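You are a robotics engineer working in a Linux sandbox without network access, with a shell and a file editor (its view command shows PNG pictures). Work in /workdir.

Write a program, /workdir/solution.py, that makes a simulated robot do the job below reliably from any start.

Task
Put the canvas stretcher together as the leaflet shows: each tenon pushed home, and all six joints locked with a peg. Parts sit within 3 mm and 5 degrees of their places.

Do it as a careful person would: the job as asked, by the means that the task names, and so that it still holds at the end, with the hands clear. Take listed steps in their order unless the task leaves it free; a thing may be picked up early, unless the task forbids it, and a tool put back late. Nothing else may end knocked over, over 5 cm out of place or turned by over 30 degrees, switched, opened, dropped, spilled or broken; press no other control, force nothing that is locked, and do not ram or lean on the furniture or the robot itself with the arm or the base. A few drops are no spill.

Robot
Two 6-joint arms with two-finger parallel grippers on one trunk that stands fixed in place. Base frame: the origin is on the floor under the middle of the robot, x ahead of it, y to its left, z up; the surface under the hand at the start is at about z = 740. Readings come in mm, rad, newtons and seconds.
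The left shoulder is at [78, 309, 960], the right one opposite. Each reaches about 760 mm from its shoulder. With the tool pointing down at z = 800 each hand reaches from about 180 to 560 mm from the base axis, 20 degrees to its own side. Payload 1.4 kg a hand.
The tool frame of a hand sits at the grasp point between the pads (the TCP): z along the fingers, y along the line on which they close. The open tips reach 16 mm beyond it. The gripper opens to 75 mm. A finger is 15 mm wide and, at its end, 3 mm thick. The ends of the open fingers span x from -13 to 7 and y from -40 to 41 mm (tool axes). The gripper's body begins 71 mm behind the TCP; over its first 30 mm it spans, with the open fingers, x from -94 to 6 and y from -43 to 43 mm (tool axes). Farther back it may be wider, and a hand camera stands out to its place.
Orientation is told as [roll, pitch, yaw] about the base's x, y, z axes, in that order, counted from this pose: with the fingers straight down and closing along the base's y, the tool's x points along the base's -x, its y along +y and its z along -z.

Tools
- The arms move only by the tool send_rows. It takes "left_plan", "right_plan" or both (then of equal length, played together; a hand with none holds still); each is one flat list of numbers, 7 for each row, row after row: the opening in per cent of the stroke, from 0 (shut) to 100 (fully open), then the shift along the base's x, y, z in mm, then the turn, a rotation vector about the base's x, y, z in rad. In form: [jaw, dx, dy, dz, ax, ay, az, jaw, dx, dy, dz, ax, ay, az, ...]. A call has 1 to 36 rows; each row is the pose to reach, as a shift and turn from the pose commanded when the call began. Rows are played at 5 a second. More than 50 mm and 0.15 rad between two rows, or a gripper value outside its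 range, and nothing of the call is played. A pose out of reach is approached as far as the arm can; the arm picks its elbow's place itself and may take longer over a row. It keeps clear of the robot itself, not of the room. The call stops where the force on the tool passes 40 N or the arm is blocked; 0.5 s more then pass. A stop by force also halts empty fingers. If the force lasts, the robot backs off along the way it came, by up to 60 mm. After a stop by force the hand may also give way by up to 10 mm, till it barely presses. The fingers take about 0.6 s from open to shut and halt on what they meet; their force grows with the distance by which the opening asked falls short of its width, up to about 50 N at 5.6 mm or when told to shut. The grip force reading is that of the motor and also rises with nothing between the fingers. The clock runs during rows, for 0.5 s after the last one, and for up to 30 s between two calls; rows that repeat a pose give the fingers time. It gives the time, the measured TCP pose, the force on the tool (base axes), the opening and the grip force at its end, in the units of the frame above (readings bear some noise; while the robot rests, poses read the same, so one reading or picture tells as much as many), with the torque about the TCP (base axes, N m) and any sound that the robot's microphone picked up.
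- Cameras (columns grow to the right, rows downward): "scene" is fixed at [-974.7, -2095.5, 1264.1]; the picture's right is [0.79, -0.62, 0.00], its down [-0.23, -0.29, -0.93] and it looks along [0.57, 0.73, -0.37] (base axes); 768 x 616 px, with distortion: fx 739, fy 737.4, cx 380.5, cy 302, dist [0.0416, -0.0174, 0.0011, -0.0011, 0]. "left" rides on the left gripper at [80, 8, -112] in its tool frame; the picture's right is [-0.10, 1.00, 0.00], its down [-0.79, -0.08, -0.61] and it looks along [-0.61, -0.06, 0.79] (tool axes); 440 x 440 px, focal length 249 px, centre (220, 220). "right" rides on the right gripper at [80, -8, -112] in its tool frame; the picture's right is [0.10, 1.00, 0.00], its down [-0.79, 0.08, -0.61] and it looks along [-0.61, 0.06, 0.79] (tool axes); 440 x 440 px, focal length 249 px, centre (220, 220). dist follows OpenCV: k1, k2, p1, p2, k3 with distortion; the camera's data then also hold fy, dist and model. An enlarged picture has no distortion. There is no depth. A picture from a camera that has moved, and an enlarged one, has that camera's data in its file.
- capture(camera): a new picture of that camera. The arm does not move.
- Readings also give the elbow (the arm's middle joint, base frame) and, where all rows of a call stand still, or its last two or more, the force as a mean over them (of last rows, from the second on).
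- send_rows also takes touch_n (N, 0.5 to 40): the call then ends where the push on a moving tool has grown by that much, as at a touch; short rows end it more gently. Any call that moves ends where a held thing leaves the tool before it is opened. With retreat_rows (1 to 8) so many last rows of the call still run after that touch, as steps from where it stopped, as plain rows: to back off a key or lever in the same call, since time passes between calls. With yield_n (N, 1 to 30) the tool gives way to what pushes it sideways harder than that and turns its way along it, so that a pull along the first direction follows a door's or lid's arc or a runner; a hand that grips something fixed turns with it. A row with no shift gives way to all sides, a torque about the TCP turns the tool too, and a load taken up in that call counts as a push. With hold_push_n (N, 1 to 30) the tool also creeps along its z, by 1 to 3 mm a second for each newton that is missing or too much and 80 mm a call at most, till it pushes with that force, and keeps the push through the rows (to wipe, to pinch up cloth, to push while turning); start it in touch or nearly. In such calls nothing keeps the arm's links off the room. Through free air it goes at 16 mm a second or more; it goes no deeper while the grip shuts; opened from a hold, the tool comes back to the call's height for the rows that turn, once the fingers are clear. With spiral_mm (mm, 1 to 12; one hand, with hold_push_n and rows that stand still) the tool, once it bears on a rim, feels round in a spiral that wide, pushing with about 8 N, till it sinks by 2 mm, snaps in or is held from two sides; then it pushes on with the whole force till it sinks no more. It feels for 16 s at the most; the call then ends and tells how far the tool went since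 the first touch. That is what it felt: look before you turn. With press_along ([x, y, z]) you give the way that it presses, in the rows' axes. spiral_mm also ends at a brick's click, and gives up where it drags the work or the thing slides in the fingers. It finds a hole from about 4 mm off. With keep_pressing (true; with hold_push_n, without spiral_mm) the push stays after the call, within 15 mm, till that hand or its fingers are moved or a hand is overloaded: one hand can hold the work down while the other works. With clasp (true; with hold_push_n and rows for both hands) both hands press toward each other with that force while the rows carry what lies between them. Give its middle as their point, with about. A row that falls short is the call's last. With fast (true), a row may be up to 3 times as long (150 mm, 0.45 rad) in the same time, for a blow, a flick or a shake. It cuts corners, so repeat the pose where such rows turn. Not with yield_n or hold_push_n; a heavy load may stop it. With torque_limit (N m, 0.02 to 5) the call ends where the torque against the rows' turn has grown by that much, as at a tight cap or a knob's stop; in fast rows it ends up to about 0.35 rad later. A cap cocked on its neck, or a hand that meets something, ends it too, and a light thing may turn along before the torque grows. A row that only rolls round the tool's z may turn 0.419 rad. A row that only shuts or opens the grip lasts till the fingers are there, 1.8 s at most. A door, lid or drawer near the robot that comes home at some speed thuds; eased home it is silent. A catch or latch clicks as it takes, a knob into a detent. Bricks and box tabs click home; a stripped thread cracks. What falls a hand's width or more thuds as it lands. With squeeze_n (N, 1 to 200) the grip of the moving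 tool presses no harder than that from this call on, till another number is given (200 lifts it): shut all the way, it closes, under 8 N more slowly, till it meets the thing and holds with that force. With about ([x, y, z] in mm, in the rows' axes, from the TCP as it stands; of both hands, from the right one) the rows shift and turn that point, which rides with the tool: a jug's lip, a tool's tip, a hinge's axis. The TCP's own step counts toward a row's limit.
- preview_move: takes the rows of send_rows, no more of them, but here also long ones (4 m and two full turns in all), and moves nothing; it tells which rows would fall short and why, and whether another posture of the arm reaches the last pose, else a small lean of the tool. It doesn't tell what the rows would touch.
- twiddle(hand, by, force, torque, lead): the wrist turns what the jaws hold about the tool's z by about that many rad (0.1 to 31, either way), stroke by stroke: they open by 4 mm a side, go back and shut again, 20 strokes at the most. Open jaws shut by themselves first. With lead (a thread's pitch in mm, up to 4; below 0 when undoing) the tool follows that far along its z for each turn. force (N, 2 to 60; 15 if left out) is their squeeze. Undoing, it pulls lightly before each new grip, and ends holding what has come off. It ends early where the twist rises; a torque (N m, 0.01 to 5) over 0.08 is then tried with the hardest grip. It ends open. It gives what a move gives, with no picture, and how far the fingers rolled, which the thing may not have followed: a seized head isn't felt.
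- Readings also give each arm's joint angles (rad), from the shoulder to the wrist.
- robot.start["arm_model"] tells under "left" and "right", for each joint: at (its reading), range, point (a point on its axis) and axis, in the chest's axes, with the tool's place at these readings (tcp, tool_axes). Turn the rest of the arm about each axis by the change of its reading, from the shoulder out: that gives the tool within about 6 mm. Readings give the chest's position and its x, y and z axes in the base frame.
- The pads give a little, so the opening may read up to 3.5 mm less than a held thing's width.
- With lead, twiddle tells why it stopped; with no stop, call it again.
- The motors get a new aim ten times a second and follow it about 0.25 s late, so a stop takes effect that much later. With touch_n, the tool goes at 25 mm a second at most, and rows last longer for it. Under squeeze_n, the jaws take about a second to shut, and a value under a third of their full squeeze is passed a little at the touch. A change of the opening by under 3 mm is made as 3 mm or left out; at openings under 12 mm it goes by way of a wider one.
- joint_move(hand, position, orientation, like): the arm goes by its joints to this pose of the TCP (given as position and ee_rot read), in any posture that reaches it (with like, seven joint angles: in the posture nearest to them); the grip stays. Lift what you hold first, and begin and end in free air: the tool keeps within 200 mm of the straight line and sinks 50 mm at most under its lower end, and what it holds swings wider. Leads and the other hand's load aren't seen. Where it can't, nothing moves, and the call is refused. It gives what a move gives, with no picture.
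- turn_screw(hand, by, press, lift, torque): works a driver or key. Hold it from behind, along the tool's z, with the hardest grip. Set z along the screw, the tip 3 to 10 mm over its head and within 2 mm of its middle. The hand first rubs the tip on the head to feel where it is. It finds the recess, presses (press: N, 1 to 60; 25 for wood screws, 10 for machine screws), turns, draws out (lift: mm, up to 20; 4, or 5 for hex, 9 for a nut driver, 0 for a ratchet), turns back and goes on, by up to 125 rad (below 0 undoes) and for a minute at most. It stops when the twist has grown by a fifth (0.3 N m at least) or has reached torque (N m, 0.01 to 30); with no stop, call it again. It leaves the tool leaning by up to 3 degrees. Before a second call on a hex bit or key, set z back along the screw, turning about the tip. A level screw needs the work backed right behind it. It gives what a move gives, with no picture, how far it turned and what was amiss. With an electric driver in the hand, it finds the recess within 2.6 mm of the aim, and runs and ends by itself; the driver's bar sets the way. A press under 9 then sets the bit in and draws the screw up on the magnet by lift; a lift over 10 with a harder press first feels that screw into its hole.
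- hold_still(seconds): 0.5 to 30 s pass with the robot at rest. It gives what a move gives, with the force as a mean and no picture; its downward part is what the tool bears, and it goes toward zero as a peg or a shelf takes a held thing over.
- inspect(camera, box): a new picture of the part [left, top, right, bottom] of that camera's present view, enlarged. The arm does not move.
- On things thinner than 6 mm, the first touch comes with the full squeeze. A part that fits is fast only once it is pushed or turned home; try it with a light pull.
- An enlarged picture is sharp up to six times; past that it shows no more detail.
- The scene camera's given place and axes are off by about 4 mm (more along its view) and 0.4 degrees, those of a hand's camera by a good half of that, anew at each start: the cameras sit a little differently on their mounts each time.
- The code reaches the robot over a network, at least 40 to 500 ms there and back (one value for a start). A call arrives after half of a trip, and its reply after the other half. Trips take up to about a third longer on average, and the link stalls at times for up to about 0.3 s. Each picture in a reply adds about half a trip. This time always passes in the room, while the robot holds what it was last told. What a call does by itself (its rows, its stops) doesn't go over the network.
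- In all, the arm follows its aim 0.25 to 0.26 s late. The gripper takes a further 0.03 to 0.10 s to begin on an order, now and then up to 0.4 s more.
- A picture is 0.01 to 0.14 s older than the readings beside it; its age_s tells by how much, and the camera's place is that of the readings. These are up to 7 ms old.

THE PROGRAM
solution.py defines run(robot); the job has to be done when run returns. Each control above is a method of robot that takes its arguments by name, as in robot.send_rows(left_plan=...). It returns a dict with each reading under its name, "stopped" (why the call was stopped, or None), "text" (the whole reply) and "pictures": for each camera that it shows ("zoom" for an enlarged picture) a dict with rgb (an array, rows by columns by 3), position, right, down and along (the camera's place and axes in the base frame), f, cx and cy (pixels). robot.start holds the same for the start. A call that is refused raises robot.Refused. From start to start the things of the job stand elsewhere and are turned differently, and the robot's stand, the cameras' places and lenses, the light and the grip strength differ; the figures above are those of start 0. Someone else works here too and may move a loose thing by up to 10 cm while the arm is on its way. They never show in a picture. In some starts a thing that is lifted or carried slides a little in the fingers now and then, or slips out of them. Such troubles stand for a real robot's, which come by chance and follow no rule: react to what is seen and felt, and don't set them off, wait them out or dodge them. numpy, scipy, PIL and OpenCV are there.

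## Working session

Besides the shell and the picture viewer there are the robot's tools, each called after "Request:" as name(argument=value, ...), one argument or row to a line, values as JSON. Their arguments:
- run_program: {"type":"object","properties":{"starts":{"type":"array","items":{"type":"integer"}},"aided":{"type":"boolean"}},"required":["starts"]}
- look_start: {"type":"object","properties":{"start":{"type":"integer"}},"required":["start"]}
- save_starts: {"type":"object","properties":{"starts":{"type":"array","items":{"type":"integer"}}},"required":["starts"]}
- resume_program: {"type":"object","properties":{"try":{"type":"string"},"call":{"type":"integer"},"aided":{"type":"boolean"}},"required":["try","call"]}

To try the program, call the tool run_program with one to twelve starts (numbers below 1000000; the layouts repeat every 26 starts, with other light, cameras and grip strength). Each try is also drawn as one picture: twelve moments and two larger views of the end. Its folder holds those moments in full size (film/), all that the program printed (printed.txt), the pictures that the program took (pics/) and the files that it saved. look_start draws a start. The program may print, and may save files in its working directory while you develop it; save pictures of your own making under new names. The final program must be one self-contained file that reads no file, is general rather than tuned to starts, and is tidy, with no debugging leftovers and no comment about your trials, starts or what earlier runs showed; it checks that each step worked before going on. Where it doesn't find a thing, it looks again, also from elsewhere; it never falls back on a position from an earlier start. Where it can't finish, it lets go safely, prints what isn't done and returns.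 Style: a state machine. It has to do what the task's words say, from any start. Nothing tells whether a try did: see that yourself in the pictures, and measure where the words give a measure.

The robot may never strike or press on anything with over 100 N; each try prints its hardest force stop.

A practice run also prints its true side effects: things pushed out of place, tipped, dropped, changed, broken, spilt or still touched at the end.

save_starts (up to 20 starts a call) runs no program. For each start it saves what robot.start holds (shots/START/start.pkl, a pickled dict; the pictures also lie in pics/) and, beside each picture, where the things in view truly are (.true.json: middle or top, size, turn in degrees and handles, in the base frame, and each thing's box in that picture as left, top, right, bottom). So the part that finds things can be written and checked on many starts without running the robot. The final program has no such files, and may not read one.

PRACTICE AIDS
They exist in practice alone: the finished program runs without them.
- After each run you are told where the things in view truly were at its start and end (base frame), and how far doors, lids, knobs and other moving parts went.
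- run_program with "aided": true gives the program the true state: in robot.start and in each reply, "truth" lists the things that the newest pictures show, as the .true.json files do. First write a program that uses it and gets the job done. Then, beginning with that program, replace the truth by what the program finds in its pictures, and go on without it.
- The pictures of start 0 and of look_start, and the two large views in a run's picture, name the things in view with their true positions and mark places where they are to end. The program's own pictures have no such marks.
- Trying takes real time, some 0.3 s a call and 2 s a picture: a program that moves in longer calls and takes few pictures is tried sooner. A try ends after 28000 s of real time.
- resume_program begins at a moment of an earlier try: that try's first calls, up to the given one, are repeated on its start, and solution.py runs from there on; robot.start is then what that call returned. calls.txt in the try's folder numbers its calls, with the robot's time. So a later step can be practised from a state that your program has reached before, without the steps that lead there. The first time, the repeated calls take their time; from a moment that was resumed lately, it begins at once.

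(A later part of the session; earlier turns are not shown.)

```bash
cd /workdir; cat dev/p4_arm.py dev/p5_plan.py
```

```text
# ---------------------------------------------------------------- arms

FULL_GAP = 75.0
FIRM, LIGHT = 200, 10                                       # squeeze of the fingers, N
PAD = np.array([-1.0, 0.0, 13.0])                           # where the fingers pinch, in the tool frame
TIP = np.array([5.0, 0.0, 16.0])
SAFE_Z = BAR_TOP + 68                                       # a hand this high clears all parts, also with a peg in it
PLAY = spread(1.3, 0.3, 1.3, 0.3)                           # of the tool's pose, beyond what joint offsets account for
WANDER = np.radians(0.07) ** 2 / 100                        # of the joint offsets, for each mm of way
SWING = np.array([1, -1, 1, -1, 1, 1]) * 0.022              # overcomes the joints' friction
STIFFNESS = np.array([80, 80, 80, 10, 10, 10]) * 1000.0     # N mm a rad


class Arm:
    def __init__(self, robot, world, side):
        self.robot, self.world, self.side = robot, world, side
        self.chain, self.mount, self.sign = Chain(robot.start, side), MOUNTS[side], 1 if side == "left" else -1
        self.error, self.jaw = np.zeros(12), FULL_GAP
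        self.off_centre = 0.0                               # of the line on which the fingers meet, as the camera sees it
        self.take_readings(robot.start)
        self.aim, self.sag = self.read, np.zeros(6)         # the pose last commanded; what a load takes off it
        offsets = np.linalg.inv(np.eye(6) / np.radians(2.2) ** 2 + self.jacobian[:3].T @ self.jacobian[:3] / 8.0 ** 2)
        self.block = world.new_block(block_diag(offsets, PLAY))
        world.arms.append(self)

    @property
    def place(self):
        return self.pose[:3, 3]

    @property
    def camera(self):
        return self.pose @ self.mount

    @property
    def held(self):
        return [part for part in self.world.parts if part.holder is self]

    @property
    def other(self):
        return next(arm for arm in self.world.arms if arm is not self)

    def pinches(self, part):
        return -3.5 < self.gap - part.span(self.pose) < 1.5

    def take_readings(self, reply):
        angles = Rotation.from_euler("xyz", reply[self.side + "_ee_rot"]).as_matrix()
        self.read = pose(angles @ TOOL_DOWN, reply[self.side + "_position"])
        self.q = self.chain.solve(self.read)
        self.gap, self.force = reply[self.side + "_finger_gap"], np.array(reply[self.side + "_ft_force"])
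        self.set_error(self.error)

    def set_error(self, error):
        """The true tool pose is the one read, bent by the joint offsets and moved by the play."""
        bent, self.jacobian = self.chain.forward(self.q + error[:6])
        self.error, self.pose = error, nudged(bent, error[6:])

    def unsettle(self, way):
        """The farther the arm has gone, the less is known of its errors."""
        kept, play = np.exp(-way / 300), slice(self.block.start + 6, self.block.stop)
        self.world.remap(play, kept * np.eye(len(self.world.cov))[play])
        self.world.cov[self.block, self.block] += block_diag(np.eye(6) * WANDER * way, (1 - kept ** 2) * PLAY)
        self.set_error(np.r_[self.error[:6], kept * self.error[6:]])

    def reading_for(self, T):
        """The pose that will be read when the tool truly is at T."""
        return self.chain.bent(nudged(T, -self.error[6:]), -self.error[:6])

    def strain(self, T):
        """Grows as a pose brings the joints near their limits; endless when it is out of reach."""
        room = self.chain.room(self.chain.solve(T) - self.error[:6])
        return 0.1 / min(room, 0.6) if room > 0.06 else np.inf

    def reaches(self, poses):
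        """Whether the arm can go through these poses, one after the other."""
        angles = np.array([self.chain.solve(T) for T in poses]) - self.error[:6]
        return min(map(self.chain.room, angles)) > 0.04 and (np.abs(np.diff(angles, axis=0)) < 1.5).all()

    def give(self, force, point):
        """How far the soft joints give when the tool exerts this force at a point."""
        return self.jacobian.T @ np.r_[force, np.cross(point - self.place, force)] / STIFFNESS

    def shivering(self, poses, sizes):
        return [self.chain.bent(T, SWING * size * (-1) ** i) for i, (T, size) in enumerate(zip(poses, sizes))]

    def aim_for(self, T):
        return nudged(self.reading_for(T), self.sag)

    def play(self, aims, **options):
        """Sends a list of commanded poses."""
        for start in range(0, len(aims), 36):
            piece = aims[start:start + 36]
            rows = [float(v) for T in piece for v in (100 * self.jaw / FULL_GAP, *step_between(self.aim, T))]
            reply = self.robot.send_rows(**{self.side + "_plan": rows}, **options)
            for arm in self.world.arms:
                before = arm.read
                arm.take_readings(reply)
                arm.unsettle(distance(before, arm.read, 150) + 8 * (arm is self))
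            trouble = reply["stopped"] or next((row for row in reply["text"].splitlines() if "out of reach" in row), None)
            self.aim = self.read if trouble else piece[-1]
            if trouble:
                raise Setback(trouble)

    def move(self, *goals, jaw=None, pace=30.0):
        """Goes in straight lines through true poses."""
        self.jaw = self.jaw if jaw is None else jaw
        self.play(self.rows_to(goals, pace) + [self.aim_for(goals[-1])])

    def rows_to(self, goals, pace):
        poses = [self.aim]
        for T in goals:
            poses += line(poses[-1], self.aim_for(T), pace)
        return poses[1:]

    def settle(self, T, pace=30.0, trust=1.0):
        """Ends a move with a shake that dies down, which frees the joints from friction, and learns what is left over."""
        poses = self.rows_to([T], pace)
        self.play(poses + self.shivering(poses[-1:] * 14, np.linspace(1, 0, 14)))
        left_over = trust * step_between(nudged(self.read, self.sag), self.aim)
        if self.held:
            self.sag = self.sag + left_over
        else:
            self.aim = nudged(self.aim, -left_over)

    def creep(self, poses, forces=None):
        """Follows true poses with a slight shiver, so that the tool keeps to them and yields to a guiding slope."""
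        aims = [self.aim_for(T) for T in poses]
        if forces is not None:
            aims = [self.chain.bent(T, self.give(force, apply(self.pose, PAD))) for T, force in zip(aims, forces)]
        self.play(self.shivering(aims, [0.55] * len(aims)) + aims[-1:])

    def travel(self, T, **options):
        """Goes up, across with all joints moving evenly, and down to T."""
        start, end = (shifted(P, UP * max(0, SAFE_Z - P[2, 3])) for P in (self.pose, T))
        a, b = self.chain.solve(start), self.chain.solve(end)
        shares = np.linspace(0, 1, int(max(np.abs(b - a).max() / 0.075, distance(start, end, 0) / 25)) + 2)
        across = [self.chain.forward(a + (b - a) * share)[0] for share in shares[1:-1]]
        lowest = min(start[2, 3], end[2, 3])
        self.move(start, *(shifted(P, UP * max(0, lowest - P[2, 3])) for P in across), end, T, **{"pace": 40, **options})

    def set_jaw(self, jaw, squeeze=FIRM):
        self.jaw = jaw
        self.play([self.aim] * (4 if squeeze == FIRM else 7), squeeze_n=squeeze)

    def press(self, goal, point, direction, forces):
        """Presses a point of the tool with each of the forces in turn, keeping it on its line; yields after each."""
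        goal, bias = self.reading_for(goal), np.linalg.solve(self.jacobian, self.sag)
        for force in forces:
            miss = step_between(self.read, goal)
            miss[:3] -= direction * (miss[:3] @ direction)
            bias += 0.4 * np.linalg.solve(self.jacobian, miss)
            self.unsettle(100)
            self.ramp(self.chain.bent(goal, self.give(force * direction, apply(self.pose, point)) + bias))
            yield force

    def ramp(self, aim):
        self.play(line(self.aim, aim, 8) + [aim] * 3)

    def ease_off(self):
        self.ramp(self.read)

    def picture(self, centre=None, zoom=1.0):
        """A picture of the whole view, or enlarged round a point."""
        plain = self.robot.start["pictures"][self.side]
        if centre is None:
            data = self.robot.capture(camera=self.side)["pictures"][self.side]
        else:
            size, (x, y, z) = len(plain["rgb"]), apply(inverse(self.camera), centre)
            half = int(size / 2 / zoom)
            u, v = (int(np.clip(size / 2 + plain["f"] * c / max(z, 1), half, size - half)) for c in (x, y))
            data = self.robot.inspect(camera=self.side, box=[u - half, v - half, u + half, v + half])["pictures"]["zoom"]
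        other = self.other
        camera = np.vstack([apply(other.mount, CAMERA_BOX), (0, 0, -150)])
        hidden = [apply(inverse(self.mount), hull + (0, self.off_centre, 0)) for hull in finger_hulls(self.gap)]
        hidden += [apply(inverse(self.camera) @ other.pose, hull) for hull in finger_hulls(other.gap) + [HAND_BODY, camera]]
        return Picture(data, plain["f"], hidden)

# ---------------------------------------------------------------- joints, room and routes

LIFT = 50.0                         # at this height a bar clears the others and their pegs
STAND_OFF = TENON + 12              # the gap at which a part waits before its mortises
GRIP_Z = 10.5                       # of the tool over the middle of a bar
TILTS = (10, 16, 22, 28, 34, 40)
RIGHTING_TILT = 52                  # a hand that sets a peg in at this tilt can have picked it up lying

Grip = namedtuple("Grip", "arm hold cost")      # hold is the tool's pose in the frame of the gripped part
Leg = namedtuple("Leg", "grip goal")
Lock = namedtuple("Lock", "member peg home")


def seat(T, index, gap=0.0):
    """The pose of a member in a mortise of a long bar that lies at T."""
    return T @ flat(MORTISES[index], HOME + gap, 0, 90)


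def facing(member, bar):
    """The half turn, or none, after which the x of a member points away from a long bar."""
    return flat(yaw=0 if member.pose[:3, 0] @ bar.pose[:3, 1] > 0 else 180)


def holding(arm, T, index, height=0.0, aside=0.0):
    """The pose at which shut fingers hold down a long bar that lies at T, beside a mortise; None if that is off the bar."""
    x = MORTISES[index] - 100 * arm.sign
    if abs(x) > 110:
        return None
    return T @ hand_pose((x - aside * arm.sign, 0, 9 + height), 90 - 90 * arm.sign, 35) @ flat(*-TIP)


def connected(part, links):
    parts = [part]
    for known in parts:
        parts += [b for link in links for a, b in (link, link[::-1]) if a is known and b and b not in parts]
    return parts


@lru_cache
def hand_points(gap):
    """Points on the fingers, and a little outside the lower rims of the hand's body and camera."""
    fingers = [np.linspace(a, b, 8) for hull in finger_hulls(gap) for a, b in combinations(hull[:5], 2)]
    rims = [np.linspace((x, -y, z), (x, y, z), 7) for x, y, z in ((100, 30, -96), (121, 30, -123), (-99, 45, -66), (-64, gap / 2, -36))]
    return np.vstack(fingers + rims)


def footprint(body):
    """Points round a body at half height, in the frame of its first part."""
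    return np.vstack([apply(inverse(body[0].pose) @ part.pose, part.shape.points[::5]) for part in body]) * [1, 1, 0]


class Kit:
    """The parts, how they are joined, and where there is room for them."""

    def __init__(self, world):
        self.world, self.board = world, world.add("board")
        self.longs = [world.add("long bar") for _ in range(2)]
        self.members = [world.add(kind) for kind in ("short bar", "short bar", "brace")]
        self.pegs = [world.add("peg") for _ in range(6)]
        self.locks = {}                         # by long bar and mortise

    @staticmethod
    def gap(member, bar, index):
        """How far a member is from home in a mortise; endless unless it is lined up."""
        T = inverse(bar.pose) @ member.pose
        lined_up = abs(T[0, 3] - MORTISES[index]) < 12 and abs(T[0, 0]) < 0.1 and T[1, 3] > HOME - 8
        return T[1, 3] - HOME if lined_up else np.inf

    def member_in(self, bar, index):
        return next((member for member in self.members if self.gap(member, bar, index) < TENON - 4), None)

    def peg_in(self, part, index):
        for peg in self.pegs:
            x, y, z = peg.place - part.hole(index)
            if peg.standing and np.hypot(x, y) < 4 and -4 < z < SHANK - 3:
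                return peg
        return None

    def lock(self, bar, index):
        member = self.member_in(bar, index)
        self.locks[bar, index] = Lock(member, self.peg_in(bar, index), seat(flat(), index) @ facing(member, bar))

    def body(self, part, without=None):
        """The part and all that is stuck together with it."""
        links = [(bar, self.member_in(bar, i)) for bar in self.longs for i in range(3)]
        links += [(base, self.peg_in(base, i)) for base in self.longs + [self.board] for i in range(len(base.shape.holes))]
        return connected(part, [link for link in links if link[0] is not without])

    def units(self):
        """The parts, grouped by what is locked together."""
        links, units = [(bar, part) for (bar, _), lock in self.locks.items() for part in lock[:2]], []
        for part in self.world.parts:
            if not any(part in unit for unit in units):
                units.append(connected(part, links))
        return units

    def tighten(self, root):
        """Believes all that is locked to a part to be where the joints have it, give or take their play."""
        known, play = [root], spread(0.3, 0.6, 0, 0.5 if root.holder else 0)
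        for base in known:
            for (bar, index), (member, peg, home) in self.locks.items():
                for a, b, T in ((bar, member, home), (member, bar, inverse(home)),
                                (bar, peg, flat(*bar.shape.holes[index]) @ UPRIGHT)):
                    if a is base and b not in known:
                        self.world.attach(b, a, T)
                        self.world.loosen([b], play, bar.hole(index))
                        known.append(b)

    def in_the_way(self, points, ignored, margin):
        """The parts that come within a margin of these points, sideways."""
        return [part for part in self.world.parts if part not in ignored and not part.lost
                and part.shape.holds(apply(inverse(part.pose), points), margin * np.hypot(*part.pose[:2, :3])).any()]

    def overhang(self, points, allowed):
        """How far the points stand out over the board, beyond what is allowed at the edge next to the robot."""
        x, y, _ = apply(inverse(self.board.pose), points).T
        return max(0, -x.min() - allowed - BOARD_HALF[0], x.max() - BOARD_HALF[0], np.abs(y).max() - BOARD_HALF[1])

    def work_place(self):
        """For a long bar: along the board's near edge, midway between the arms, the mortises facing away."""
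        middle = apply(inverse(self.board.pose), (self.board.place[0] - BOARD_HALF[0], 0, 0))[1]
        return self.board.pose @ flat(34 - BOARD_HALF[0], middle, 9, -90)

    def grips(self, body):
        """Ways to hold a body by its first part, round its centre of mass; a lying peg by its head or its ends."""
        if body[0].kind == "peg":
            return [Grip(arm, hand_pose((-1.5 if yaw % 180 else 7.5, 0, -1.5), yaw, tilt) @ flat(*-PAD) @ flat(offset),
                         abs(offset) / 6 + abs(tilt - 20) / 40 + yaw % 180 / 90)
                    for arm, offset, yaw, tilt in product(self.world.arms, (-3, 0, 3), range(0, 360, 90), TILTS)]
        weights = [part.shape.blocks[0].half.prod() for part in body]
        balance = apply(inverse(body[0].pose), np.average([part.place for part in body], 0, weights))[0]
        return [Grip(arm, hand_pose((balance + offset, 0, GRIP_Z), flip, tilt), abs(offset) / 60 + abs(tilt - 20) / 40)
                for arm, offset, flip, tilt in product(self.world.arms, (-50, -30, -15, 0, 15, 30, 50), (0, 180), TILTS)
                if abs(balance + offset) < body[0].shape.blocks[0].half[0] - 20]

    def pushing_grip(self, member, bar, index):
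        """A grip close to the tenon, for an arm whose fellow can hold the long bar meanwhile."""
        grips = [Grip(arm, facing(member, bar) @ hand_pose((-55, 0, GRIP_Z), 0, tilt), abs(tilt - 16) / 40)
                 for arm, tilt in product(self.world.arms, TILTS) if holding(arm.other, bar.pose, index) is not None]
        costs = [grip.cost + grip.arm.strain(member.pose @ grip.hold)
                 + grip.arm.other.strain(holding(grip.arm.other, bar.pose, index)) for grip in grips]
        if min(costs) == np.inf:
            raise Setback(f"the {member.kind} is out of reach")
        return grips[np.argmin(costs)]

    def costs(self, body, grips, T):
        """How awkward each grip is with the body at T; endless if out of reach or if the fingers have no room."""
        costs = np.array([grip.cost + grip.arm.strain(T @ grip.hold) for grip in grips])
        first, margin = body[0], body[0].shape.slack / 6
        others = [part for part in self.world.parts if part not in body[1:]]
        for i in np.flatnonzero(costs < np.inf):
            points = apply(grips[i].hold, hand_points(first.opening(first.pose @ grips[i].hold)))
            if (apply(T, points)[:, 2].min() < BENCH_TOP or self.in_the_way(apply(T, points), body, margin)
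                    or self.in_the_way(apply(first.pose, points), others, margin)):
                costs[i] = np.inf
        return costs

    def way(self, body, grip, a, b):
        """Tool poses that carry a body from over a to over b within reach and over the board, or None."""
        points, held = footprint(body), inverse(grip.hold)
        allowed = self.overhang(apply(a, points), 100)
        a, b = (shifted(T @ grip.hold, UP * LIFT) for T in (a, b))
        inward = pose(a[:3, :3], (a[:3, 3] + b[:3, 3]) / 2 - [50, 0, 0])
        for corners in ([], [pose(b[:3, :3], a[:3, 3])], [pose(a[:3, :3], b[:3, 3])], [inward, pose(b[:3, :3], inward[:3, 3])]):
            poses = [T for start, end in zip([a] + corners, corners + [b]) for T in line(start, end)]
            if grip.arm.reaches(poses) and all(self.overhang(apply(T @ held, points), 100) <= allowed
                                               for T in poses[len(poses) // 4:]):
                return corners + [b]
        return None

    def best_leg(self, body, grips, costs, a, b):
        for i in np.argsort(costs)[:6]:
            if costs[i] < np.inf and self.way(body, grips[i], a, b) is not None:
                return costs[i], grips[i]
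        return np.inf, None

    def free_places(self, body):
        """Poses round the middle of the board at which a body has room, the nearest to both arms first."""
        points = footprint(body)
        places = [self.board.pose @ flat(x, y, body[0].shape.height - BOARD_TOP, yaw)
                  for x, y, yaw in product(range(-120, 41, 40), range(-280, 281, 40), range(0, 360, 30))]
        for T in sorted(places, key=lambda T: np.linalg.norm(T[:2, 3] - (480, 0))):
            if not self.overhang(apply(T, points), 50) and not self.in_the_way(apply(T, points), body, 12):
                yield T

    def aside(self, body, suits):
        """A leg that brings a body to a free place that suits."""
        here, grips = body[0].pose, self.grips(body)
        at_start = self.costs(body, grips, here)
        for T in filter(suits, self.free_places(body) if at_start.min() < np.inf else ()):
            cost, grip = self.best_leg(body, grips, at_start + self.costs(body, grips, T), here, T)
            if cost < at_start.min() + 2:
                return Leg(grip, T)
        raise Setback(f"no way to put the {body[0].kind} aside")

    def elbow_room(self, body):
        """For a body that lies too close to others for the fingers: the sideways shift that helps most."""
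        points = apply(body[0].pose, footprint(body))

        def crowding(shift):
            return sum(len(self.in_the_way(piece + shift, body, margin)) + self.overhang(piece + shift, 50)
                       for piece in np.array_split(points, 8) for margin in (0, 7, 14, 21))

        return min((way * body[0].level[:3, 1] for way in (14, -14, 28, -28)), key=crowding)

    def route(self, body, goals):
        """The first leg of the easiest way to bring a body to one of the goals, by way of stop-overs if need be."""
        here, grips = body[0].pose, self.grips(body)
        at_goals = [(goal, self.costs(body, grips, goal)) for goal in goals]

        def last_leg(T):
            at_start = self.costs(body, grips, T)
            return min(((*self.best_leg(body, grips, at_start + costs, T, goal), goal) for goal, costs in at_goals),
                       key=lambda leg: leg[0])

        cost, grip, goal = last_leg(here)
        legs = [(cost, Leg(grip, goal))]
        if cost > 3.5:
            at_start = self.costs(body, grips, here)
            for T in self.free_places(body):
                second = last_leg(T)[0]
                if second < np.inf:
                    first, grip = self.best_leg(body, grips, at_start + self.costs(body, grips, T), here, T)
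                    legs += [(1 + max(first, second) + min(first, second) / 4, Leg(grip, T))] if grip else []
                if len(legs) > 12:
                    break
        cost, leg = min(legs, key=lambda item: item[0])
        if cost == np.inf:
            raise Setback(f"no way to move the {body[0].kind}")
        return leg

    def upright(self, peg, grip, place):
        """How awkward it is to hold a peg upright at a place, and the pose for it: being round, it may face any way."""
        poses = {yaw: flat(*place, yaw) @ UPRIGHT for yaw in range(-70, 71, 10)}
        return min(((self.costs([peg], [grip], T)[0] + abs(yaw) / 200, T) for yaw, T in poses.items()), key=lambda item: item[0])

    def peg_grips(self, peg, target):
        """The grips by which a peg can be set in at a place, with what they cost there."""
        grips = [Grip(arm, inverse(UPRIGHT) @ hand_pose((0, 0, 8.5 + (tilt > 45)), 0, tilt) @ flat(*-PAD), tilt / 60)
                 for arm, tilt in product(self.world.arms, TILTS + (RIGHTING_TILT,))]
        return [grip._replace(cost=grip.cost + self.upright(peg, grip, target)[0]) for grip in grips]

    def next_peg(self, index):
        """A stray peg first; else one from the rack, the farther back the nearer the hole is to the rack."""
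        in_rack = sorted(self.body(self.board)[1:], key=lambda peg: peg.place[0])
        stray = [peg for peg in self.pegs if self.body(peg) == [peg]]
        if not stray + in_rack:
            raise Setback("no peg is left")
        return stray[0] if stray else in_rack[(index * (len(in_rack) - 1) + 1) // 2]
```

```bash
cd /workdir; cat dev/p6_skills.py
```

```text
# ---------------------------------------------------------------- what the hands and their cameras can do

DRIFT = spread(0.15, 0.06)                                          # of a part, from one picture to the next
SLIP = np.diag(np.r_[1.5, 0.15, 1.0, np.radians([0.3, 1.0, 0.3])] ** 2)     # of a thing in the fingers, in tool axes
CLOSE_UP, OVERVIEW = (50, 0, 48), (0, 0, 130)                      # where, in the tool frame, a thing is held in view


class Hands:
    def __init__(self, robot):
        self.world = World()
        self.arms = [Arm(robot, self.world, side) for side in ("right", "left")]
        self.kit = Kit(self.world)
        self.taken_at = None                    # the tool's pose at the last grip
        self.handled = []                       # the body that was touched last

    # -------- looking

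    def doubted(self):
        return [unit for unit in self.kit.units() if self.world.contradicted(unit)]

    def look(self, arm, needed=(), centre=None, zoom=1.0):
        """Brings the beliefs up to date with a new picture; the needed parts have to be where they were believed."""
        world, picture = self.world, arm.picture(centre, zoom)
        for part in world.parts:
            world.loosen([part], DRIFT)
        before = world.snapshot()
        world.fit(arm, picture)
        if self.doubted():
            world.restore(before)
            self.sort_out(arm, picture)
        for part in needed:
            if part.lost:
                raise Setback(f"the {part.kind} is not where it was")
        return picture

    def sort_out(self, arm, picture):
        """Takes the bearings from the board alone; parts that then are not found close by count as lost."""
        world, board = self.world, self.kit.board
        before = world.snapshot()
        world.fit(arm, picture, [part for part in world.parts if part is not board])
        if world.contradicted([board]):
            world.restore(before)
            if picture.zoom > 1.1 or not world.find_flat(arm, picture, [board]):
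                world.fit(arm, picture, world.parts)
        for unit in self.doubted():
            part = unit[0]
            if part.holder is not None:
                self.slipped(part.holder, 3)
            elif part is not board:
                world.loosen(unit if part.kind == "peg" else self.kit.body(part), spread(4, 1.5))
                world.loosen(unit, spread(1.5, 0.5))
            self.kit.tighten(part)
        before = world.snapshot()
        world.fit(arm, picture, [board])
        lost = [part for unit in self.doubted() for part in unit if part is not board and part.holder is None]
        if lost:
            world.restore(before)
            for part in lost:
                part.lost = True
            world.fit(arm, picture, [board])

    def slipped(self, arm, size=1.0):
        axes = both_axes(arm.pose[:3, :3])
        self.world.loosen(arm.held, size ** 2 * axes @ SLIP @ axes.T, apply(arm.pose, PAD))

    def servo(self, arm, goal, watch, tolerance=np.inf, tries=4):
        """Moves and watches in turn till the tool is at goal(), which follows the beliefs. Tells whether it got there."""
        for attempt in range(tries):
            arm.settle(goal(), trust=0.5 if attempt else 0.9)
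            watch()
            miss = step_between(arm.pose, goal())
            if np.linalg.norm(miss[:3] * [1, 1, 0.6]) + 60 * np.linalg.norm(miss[3:]) < tolerance:
                return True
        return False

    def view(self, place, spot, yaw=0.0):
        """Brings the camera of one of the hands over a place, facing about that way, and returns the arm."""
        options = [(arm, hand_pose(place, yaw + swing, tilt) @ flat(*-np.array(spot)), abs(swing) / 30 + abs(tilt - 20) / 40)
                   for arm, swing, tilt in product(self.arms, range(-90, 91, 15), range(0, 41, 10))]
        arm, T, _ = min(options, key=lambda o: o[0].strain(o[1]) + distance(o[0].pose, o[1]) / 1000 + o[2])
        if arm.strain(T) == np.inf:
            raise Setback("a place is out of sight")
        self.park(arm.other)
        arm.travel(T, jaw=FULL_GAP)
        return arm

    def measure_peg(self, arm, peg, bar, index):
        """Looks closely at a peg in its hole, and tells how far it stands out."""
        self.look(arm, [bar, peg])
        self.world.pin(peg, bar, index, max(0, peg.place[2] - bar.hole(index)[2]))
        self.world.loosen([peg], spread(0.3, 0, 2))
        self.look(arm, [bar, peg], peg.place, 3.5)
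        return peg.place[2] - bar.hole(index)[2]

    def measure_seam(self, arm, bar, index):
        """Looks closely at a joint; the member's gap is the width of the dark line at its shoulder."""
        member = self.kit.member_in(bar, index)
        self.look(arm, [bar, member])
        picture = self.look(arm, [bar, member], bar.hole(index) + 14 * bar.pose[:3, 1], 3)
        ys, xs = np.arange(17, 28, 0.1), MORTISES[index] + np.linspace(-9, 9, 40)
        grid = np.stack(np.broadcast_arrays(xs[:, None], ys[None], 9.0), -1)
        pixels = picture.project(apply(inverse(arm.camera) @ bar.pose, grid))
        brightness = picture.sample(pixels)[..., 2].mean(0)
        slope = brightness[4:] - brightness[:-4]
        fall = slope[:45].argmin()
        rise = fall + slope[fall:].argmax()
        if picture.shows(pixels).all() and min(-slope[fall], slope[rise]) > 0.02:
            return max(0.0, (rise - fall) * 0.1 - 0.5)
        return self.kit.gap(member, bar, index)

    # -------- taking and leaving

    def park(self, arm):
        rest = hand_pose((330, 380 * arm.sign, 900), 0, 10)
        if distance(arm.pose, rest) > 60:
            arm.travel(rest)

    def take(self, grip, body, squeeze=FIRM):
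        arm, part = grip.arm, body[0]
        watch = partial(self.look, arm, [part])

        def tool(height):
            return shifted(part.pose @ grip.hold @ flat(0, -arm.off_centre), UP * height)

        self.park(arm.other)
        arm.travel(tool(60), jaw=part.opening(tool(0)))
        watch()
        self.servo(arm, lambda: tool(26), watch, 5)
        if not self.servo(arm, lambda: tool(0.5), watch, 2.5):
            raise Setback(f"the hand does not get to the {part.kind}")
        arm.set_jaw(0, squeeze)
        self.taken_at, self.handled = arm.pose, body
        if not arm.pinches(part):
            raise Setback(f"the {part.kind} is not between the fingers")
        swing = spread(1.5, 5, 0.5, 2) if part.kind == "peg" else spread(1.5, 1.5, 0.5, 0.7)
        self.world.loosen(body, spread(0.5, 0) if part.standing else swing, arm.place)
        for piece in body:
            self.world.set_holder(piece, arm)
        self.kit.tighten(part)
        self.look(arm, [part])
        if len(body) == 1 and part.kind != "peg":
            arm.off_centre = apply(part.T, apply(inverse(part.T), PAD) * [1, 0, 1])[1].clip(-4, 4)

    def check_hold(self, arm, part):
        if not arm.pinches(part):
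            raise Setback(f"the {part.kind} has slipped out")
        self.slipped(arm)
        self.kit.tighten(part)
        self.look(arm, [part])

    def let_go(self, arm):
        body, arm.sag = self.handled if arm.held else [], np.zeros(6)
        arm.move(arm.pose)
        arm.set_jaw(body[0].opening(arm.pose) if body else min(arm.gap + 18, FULL_GAP))
        if body:
            if body[0].standing:
                self.world.set_holder(body[0], None)
            else:
                self.world.lay_flat(body)
            self.world.loosen(body, spread(1.5, 0.7), arm.place)
            self.kit.tighten(body[0])

    def withdraw(self, arm, height=55):
        arm.move(shifted(arm.pose, UP * height))

    def carry(self, body, leg):
        """Takes a body and holds it over the end of the leg."""
        arm, part = leg.grip.arm, body[0]
        way = self.kit.way(body, leg.grip, part.pose, leg.goal)
        self.take(leg.grip, body)
        arm.settle(shifted(arm.pose, UP * LIFT))
        self.check_hold(arm, part)
        arm.move(*way, pace=20)
        self.check_hold(arm, part)

    def set_down(self, arm, part, goal):
        def tool(height):
            return shifted(goal, UP * height) @ inverse(part.T)

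        self.servo(arm, lambda: tool(14), partial(self.look, arm, [part]), 5, tries=2)
        arm.creep([tool(height) for height in np.linspace(12, -2, 8)])
        self.let_go(arm)
        self.withdraw(arm)
        self.look(arm)

    def rake(self, body, start, end, force):
        """Draws shut fingertips from one point to another, pressing down; the body has to be looked for afterwards."""
        def tools(yaw, tilt):
            return [hand_pose(point, yaw, tilt) @ flat(*-TIP) for point in np.linspace(start, end, 16)]

        options = [(arm, tools(yaw, tilt), tilt / 40) for arm, yaw, tilt in product(self.arms, range(-60, 61, 30), TILTS)]
        options = [(arm, poses, cost + max(map(arm.strain, poses[::5]))) for arm, poses, cost in options
                   if not self.kit.in_the_way(np.vstack([apply(T, hand_points(0)) for T in poses]), body, 3)]
        arm, poses, cost = min(options, key=lambda option: option[2], default=(None, None, np.inf))
        if cost == np.inf:
            raise Setback(f"no room to shift the {body[0].kind}")
        self.park(arm.other)
        arm.travel(shifted(poses[0], UP * 60), jaw=0)
        self.look(arm)
        self.servo(arm, lambda: shifted(poses[0], UP * 20), partial(self.look, arm), 3, tries=3)
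        self.handled, push = body, force * (0.4 * (end - start) / np.linalg.norm(end - start) - UP)
        arm.creep([shifted(poses[0], UP * height) for height in np.linspace(18, 0, 8)] + poses[:1] * 4 + poses,
                  [-UP * force * share for share in np.linspace(-1.5, 1, 12).clip(0)] + [push] * len(poses))
        arm.ease_off()
        self.withdraw(arm)
        change = flat(*(end - start) / 2)
        self.world.put(body, change @ body[0].level, spread(0, 0))
        for part in body:
            part.lost = True

    def free(self, arm):
        """Leaves what the hand holds where it is safe, and takes the hand up."""
        body = self.handled if arm.held else []
        if body and arm.gap < 5:
            self.world.lay_flat(body)
            for part in body:
                part.lost = True
        elif body and len(self.kit.body(body[0])) == len(body) and arm.place[2] > self.taken_at[2, 3] + 8:
            if not (body[0].standing and self.rack_peg(arm, body[0])):
                over = shifted(self.taken_at, UP * LIFT)
                arm.move(shifted(arm.pose, UP * max(0, over[2, 3] - arm.place[2])), over, pace=20)
                arm.move(self.taken_at, pace=6)
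        if arm.held or arm.jaw == 0 and arm.gap > 3:
            self.let_go(arm)
        if arm.place[2] < SAFE_Z - 10:
            self.withdraw(arm, SAFE_Z - arm.place[2])

    # -------- joining

    @contextmanager
    def holding_down(self, arm, bar, index):
        """Keeps a long bar pressed onto the board for the while."""
        def tool(height, aside=0.0):
            return holding(arm, bar.pose, index, height, aside)

        watch = partial(self.look, arm, [bar])
        arm.travel(tool(60, 120), jaw=0)
        try:
            arm.move(tool(45, 25))
            watch()
            self.servo(arm, lambda: tool(14), watch, 4, tries=3)
            arm.move(tool(-1), pace=3)
            list(arm.press(tool(0), TIP, -UP, (4, 10, 17)))
            yield
        finally:
            arm.ease_off()
            arm.move(*(shifted(arm.pose, (0, aside * arm.sign, up)) for aside, up in ((0, 15), (25, 45), (120, 65))))

    def join(self, member, bar, index):
        """Slides a member along the board into a mortise, in a light grip that lets it line up by itself."""
        world, kit = self.world, self.kit
        grip, body, flip = kit.pushing_grip(member, bar, index), kit.body(member, bar), facing(member, bar)
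        arm, beside = grip.arm, [part for part in kit.body(bar) if part not in body]

        def tool(gap, aside=0.0):
            return seat(bar.pose, index, gap) @ flat(0, aside, -0.7) @ flip @ inverse(member.T)

        def watch(pushed=0.2):
            world.loosen(beside, spread(2.5 * pushed, 1.2 * pushed), bar.place)
            for unit in kit.units():
                if unit[0] in beside:
                    world.loosen(unit, spread(0.7 * pushed, 0.2 * pushed))
            self.slipped(arm, 0.2 + pushed / 2)
            kit.tighten(member)
            for eye in (arm.other, arm):
                self.look(eye, [bar, member])
            return kit.gap(member, bar, index)

        def slide(gaps, force, aside=0.0):
            rise = np.clip((min(TENON, gaps[0] + 1) - gaps) / 6 + (np.arange(len(gaps)) - 12).clip(0) / 4, 0, 1)
            arm.creep([tool(gap, aside) for gap in gaps], np.outer(rise, -force * bar.pose[:3, 1]))
            return watch(1)

        self.take(grip, body, LIGHT)
        with self.holding_down(arm.other, bar, index):
            gap = watch(1)
            for aside in (0, -1.3, 1.3, -2.6, 2.6, 0):
                if gap > TENON - 7:
                    self.servo(arm, lambda: tool(TENON + 6, aside), watch, 1.3, tries=3)
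                    gap = slide(np.linspace(TENON + 5, TENON - 10, 16), 2, aside)
            if gap > TENON - 7:
                arm.ease_off()
                raise Setback(f"the {member.kind} does not go into its mortise")
            for force in (2.5, 3, 4, 5):
                if gap > 0.6 or force == 2.5:
                    gap = slide(np.r_[np.linspace(gap, 0, 12), np.zeros(8)], force)
            arm.ease_off()
            self.let_go(arm)
        self.withdraw(arm)

    # -------- pegging

    def take_peg(self, peg, grips):
        """Takes a peg by the easiest of the grips and returns the arm, or None if none of them serves where it is."""
        if peg.standing:
            options = [(*self.kit.upright(peg, grip, peg.place), grip) for grip in grips]
        else:
            options = [(cost, peg.pose, grip) for cost, grip in zip(self.kit.costs([peg], grips, peg.pose), grips)]
        cost, T, grip = min(options, key=lambda option: option[0])
        if cost == np.inf:
            return None
        peg.T = T
        self.take(grip, [peg])
        return grip.arm

    def lift_peg(self, arm, peg):
        arm.move(shifted(arm.pose, UP * 24), pace=4)
        arm.settle(shifted(arm.pose, UP * 20))
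        self.check_hold(arm, peg)

    def insert_peg(self, arm, peg, part, index):
        """Brings a held peg to a hole and sets it in. Tells whether it went in; if not, it is still held."""
        cost, over = self.kit.upright(peg, Grip(arm, inverse(peg.T), 0), part.hole(index))

        def tool(height):
            return pose(over[:3, :3], part.hole(index) + UP * height) @ inverse(peg.T)

        arm.travel(tool(50), pace=25)
        self.check_hold(arm, peg)
        watch = partial(self.watch_peg, arm, peg, part, index)
        self.servo(arm, lambda: tool(SHANK + 16), partial(self.look, arm, [part, peg]))
        for _ in range(4):
            self.servo(arm, lambda: tool(SHANK + 6), watch, 1.2, tries=4)
            arm.creep([tool(height) for height in np.linspace(SHANK + 5, 4, 14)])
            if watch() < SHANK - 3:
                return self.drive_peg(arm, peg, part, index, tool(0))
        arm.move(tool(SHANK + 16), pace=4)
        return False

    def watch_peg(self, arm, peg, part, index):
        self.slipped(arm, 0.1)
        self.look(arm, [part, peg], part.hole(index) + UP * 8, 2.5)
        return peg.place[2] - part.hole(index)[2]

    def drive_peg(self, arm, peg, part, index, goal):
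        """Presses a held peg home and lets go of it; one that does not go is drawn out again. Tells which it was."""
        for _ in arm.press(goal, PAD, -UP, (4, 8, 12, 17, 22)):
            height = self.watch_peg(arm, peg, part, index)
            if height < 0.5:
                break
        arm.ease_off()
        if height > 5:
            arm.move(shifted(goal, UP * (SHANK + 16)), pace=4)
            return False
        self.let_go(arm)
        self.world.loosen([part] if part is self.kit.board else self.kit.body(part), spread(0.7, 0.3), peg.place)
        self.world.pin(peg, part, index, max(0, height))
        self.world.loosen([peg], spread(0.3, 0, 1))
        self.withdraw(arm, 35)
        return True

    def rack_peg(self, arm, peg):
        """Tries to put a held peg back into the rack."""
        kit, grip = self.kit, Grip(arm, inverse(peg.T), 0)
        cost, index = min((kit.upright(peg, grip, kit.board.hole(i))[0], i) for i in range(6) if not kit.peg_in(kit.board, i))
        return cost < np.inf and self.insert_peg(arm, peg, kit.board, index)
```

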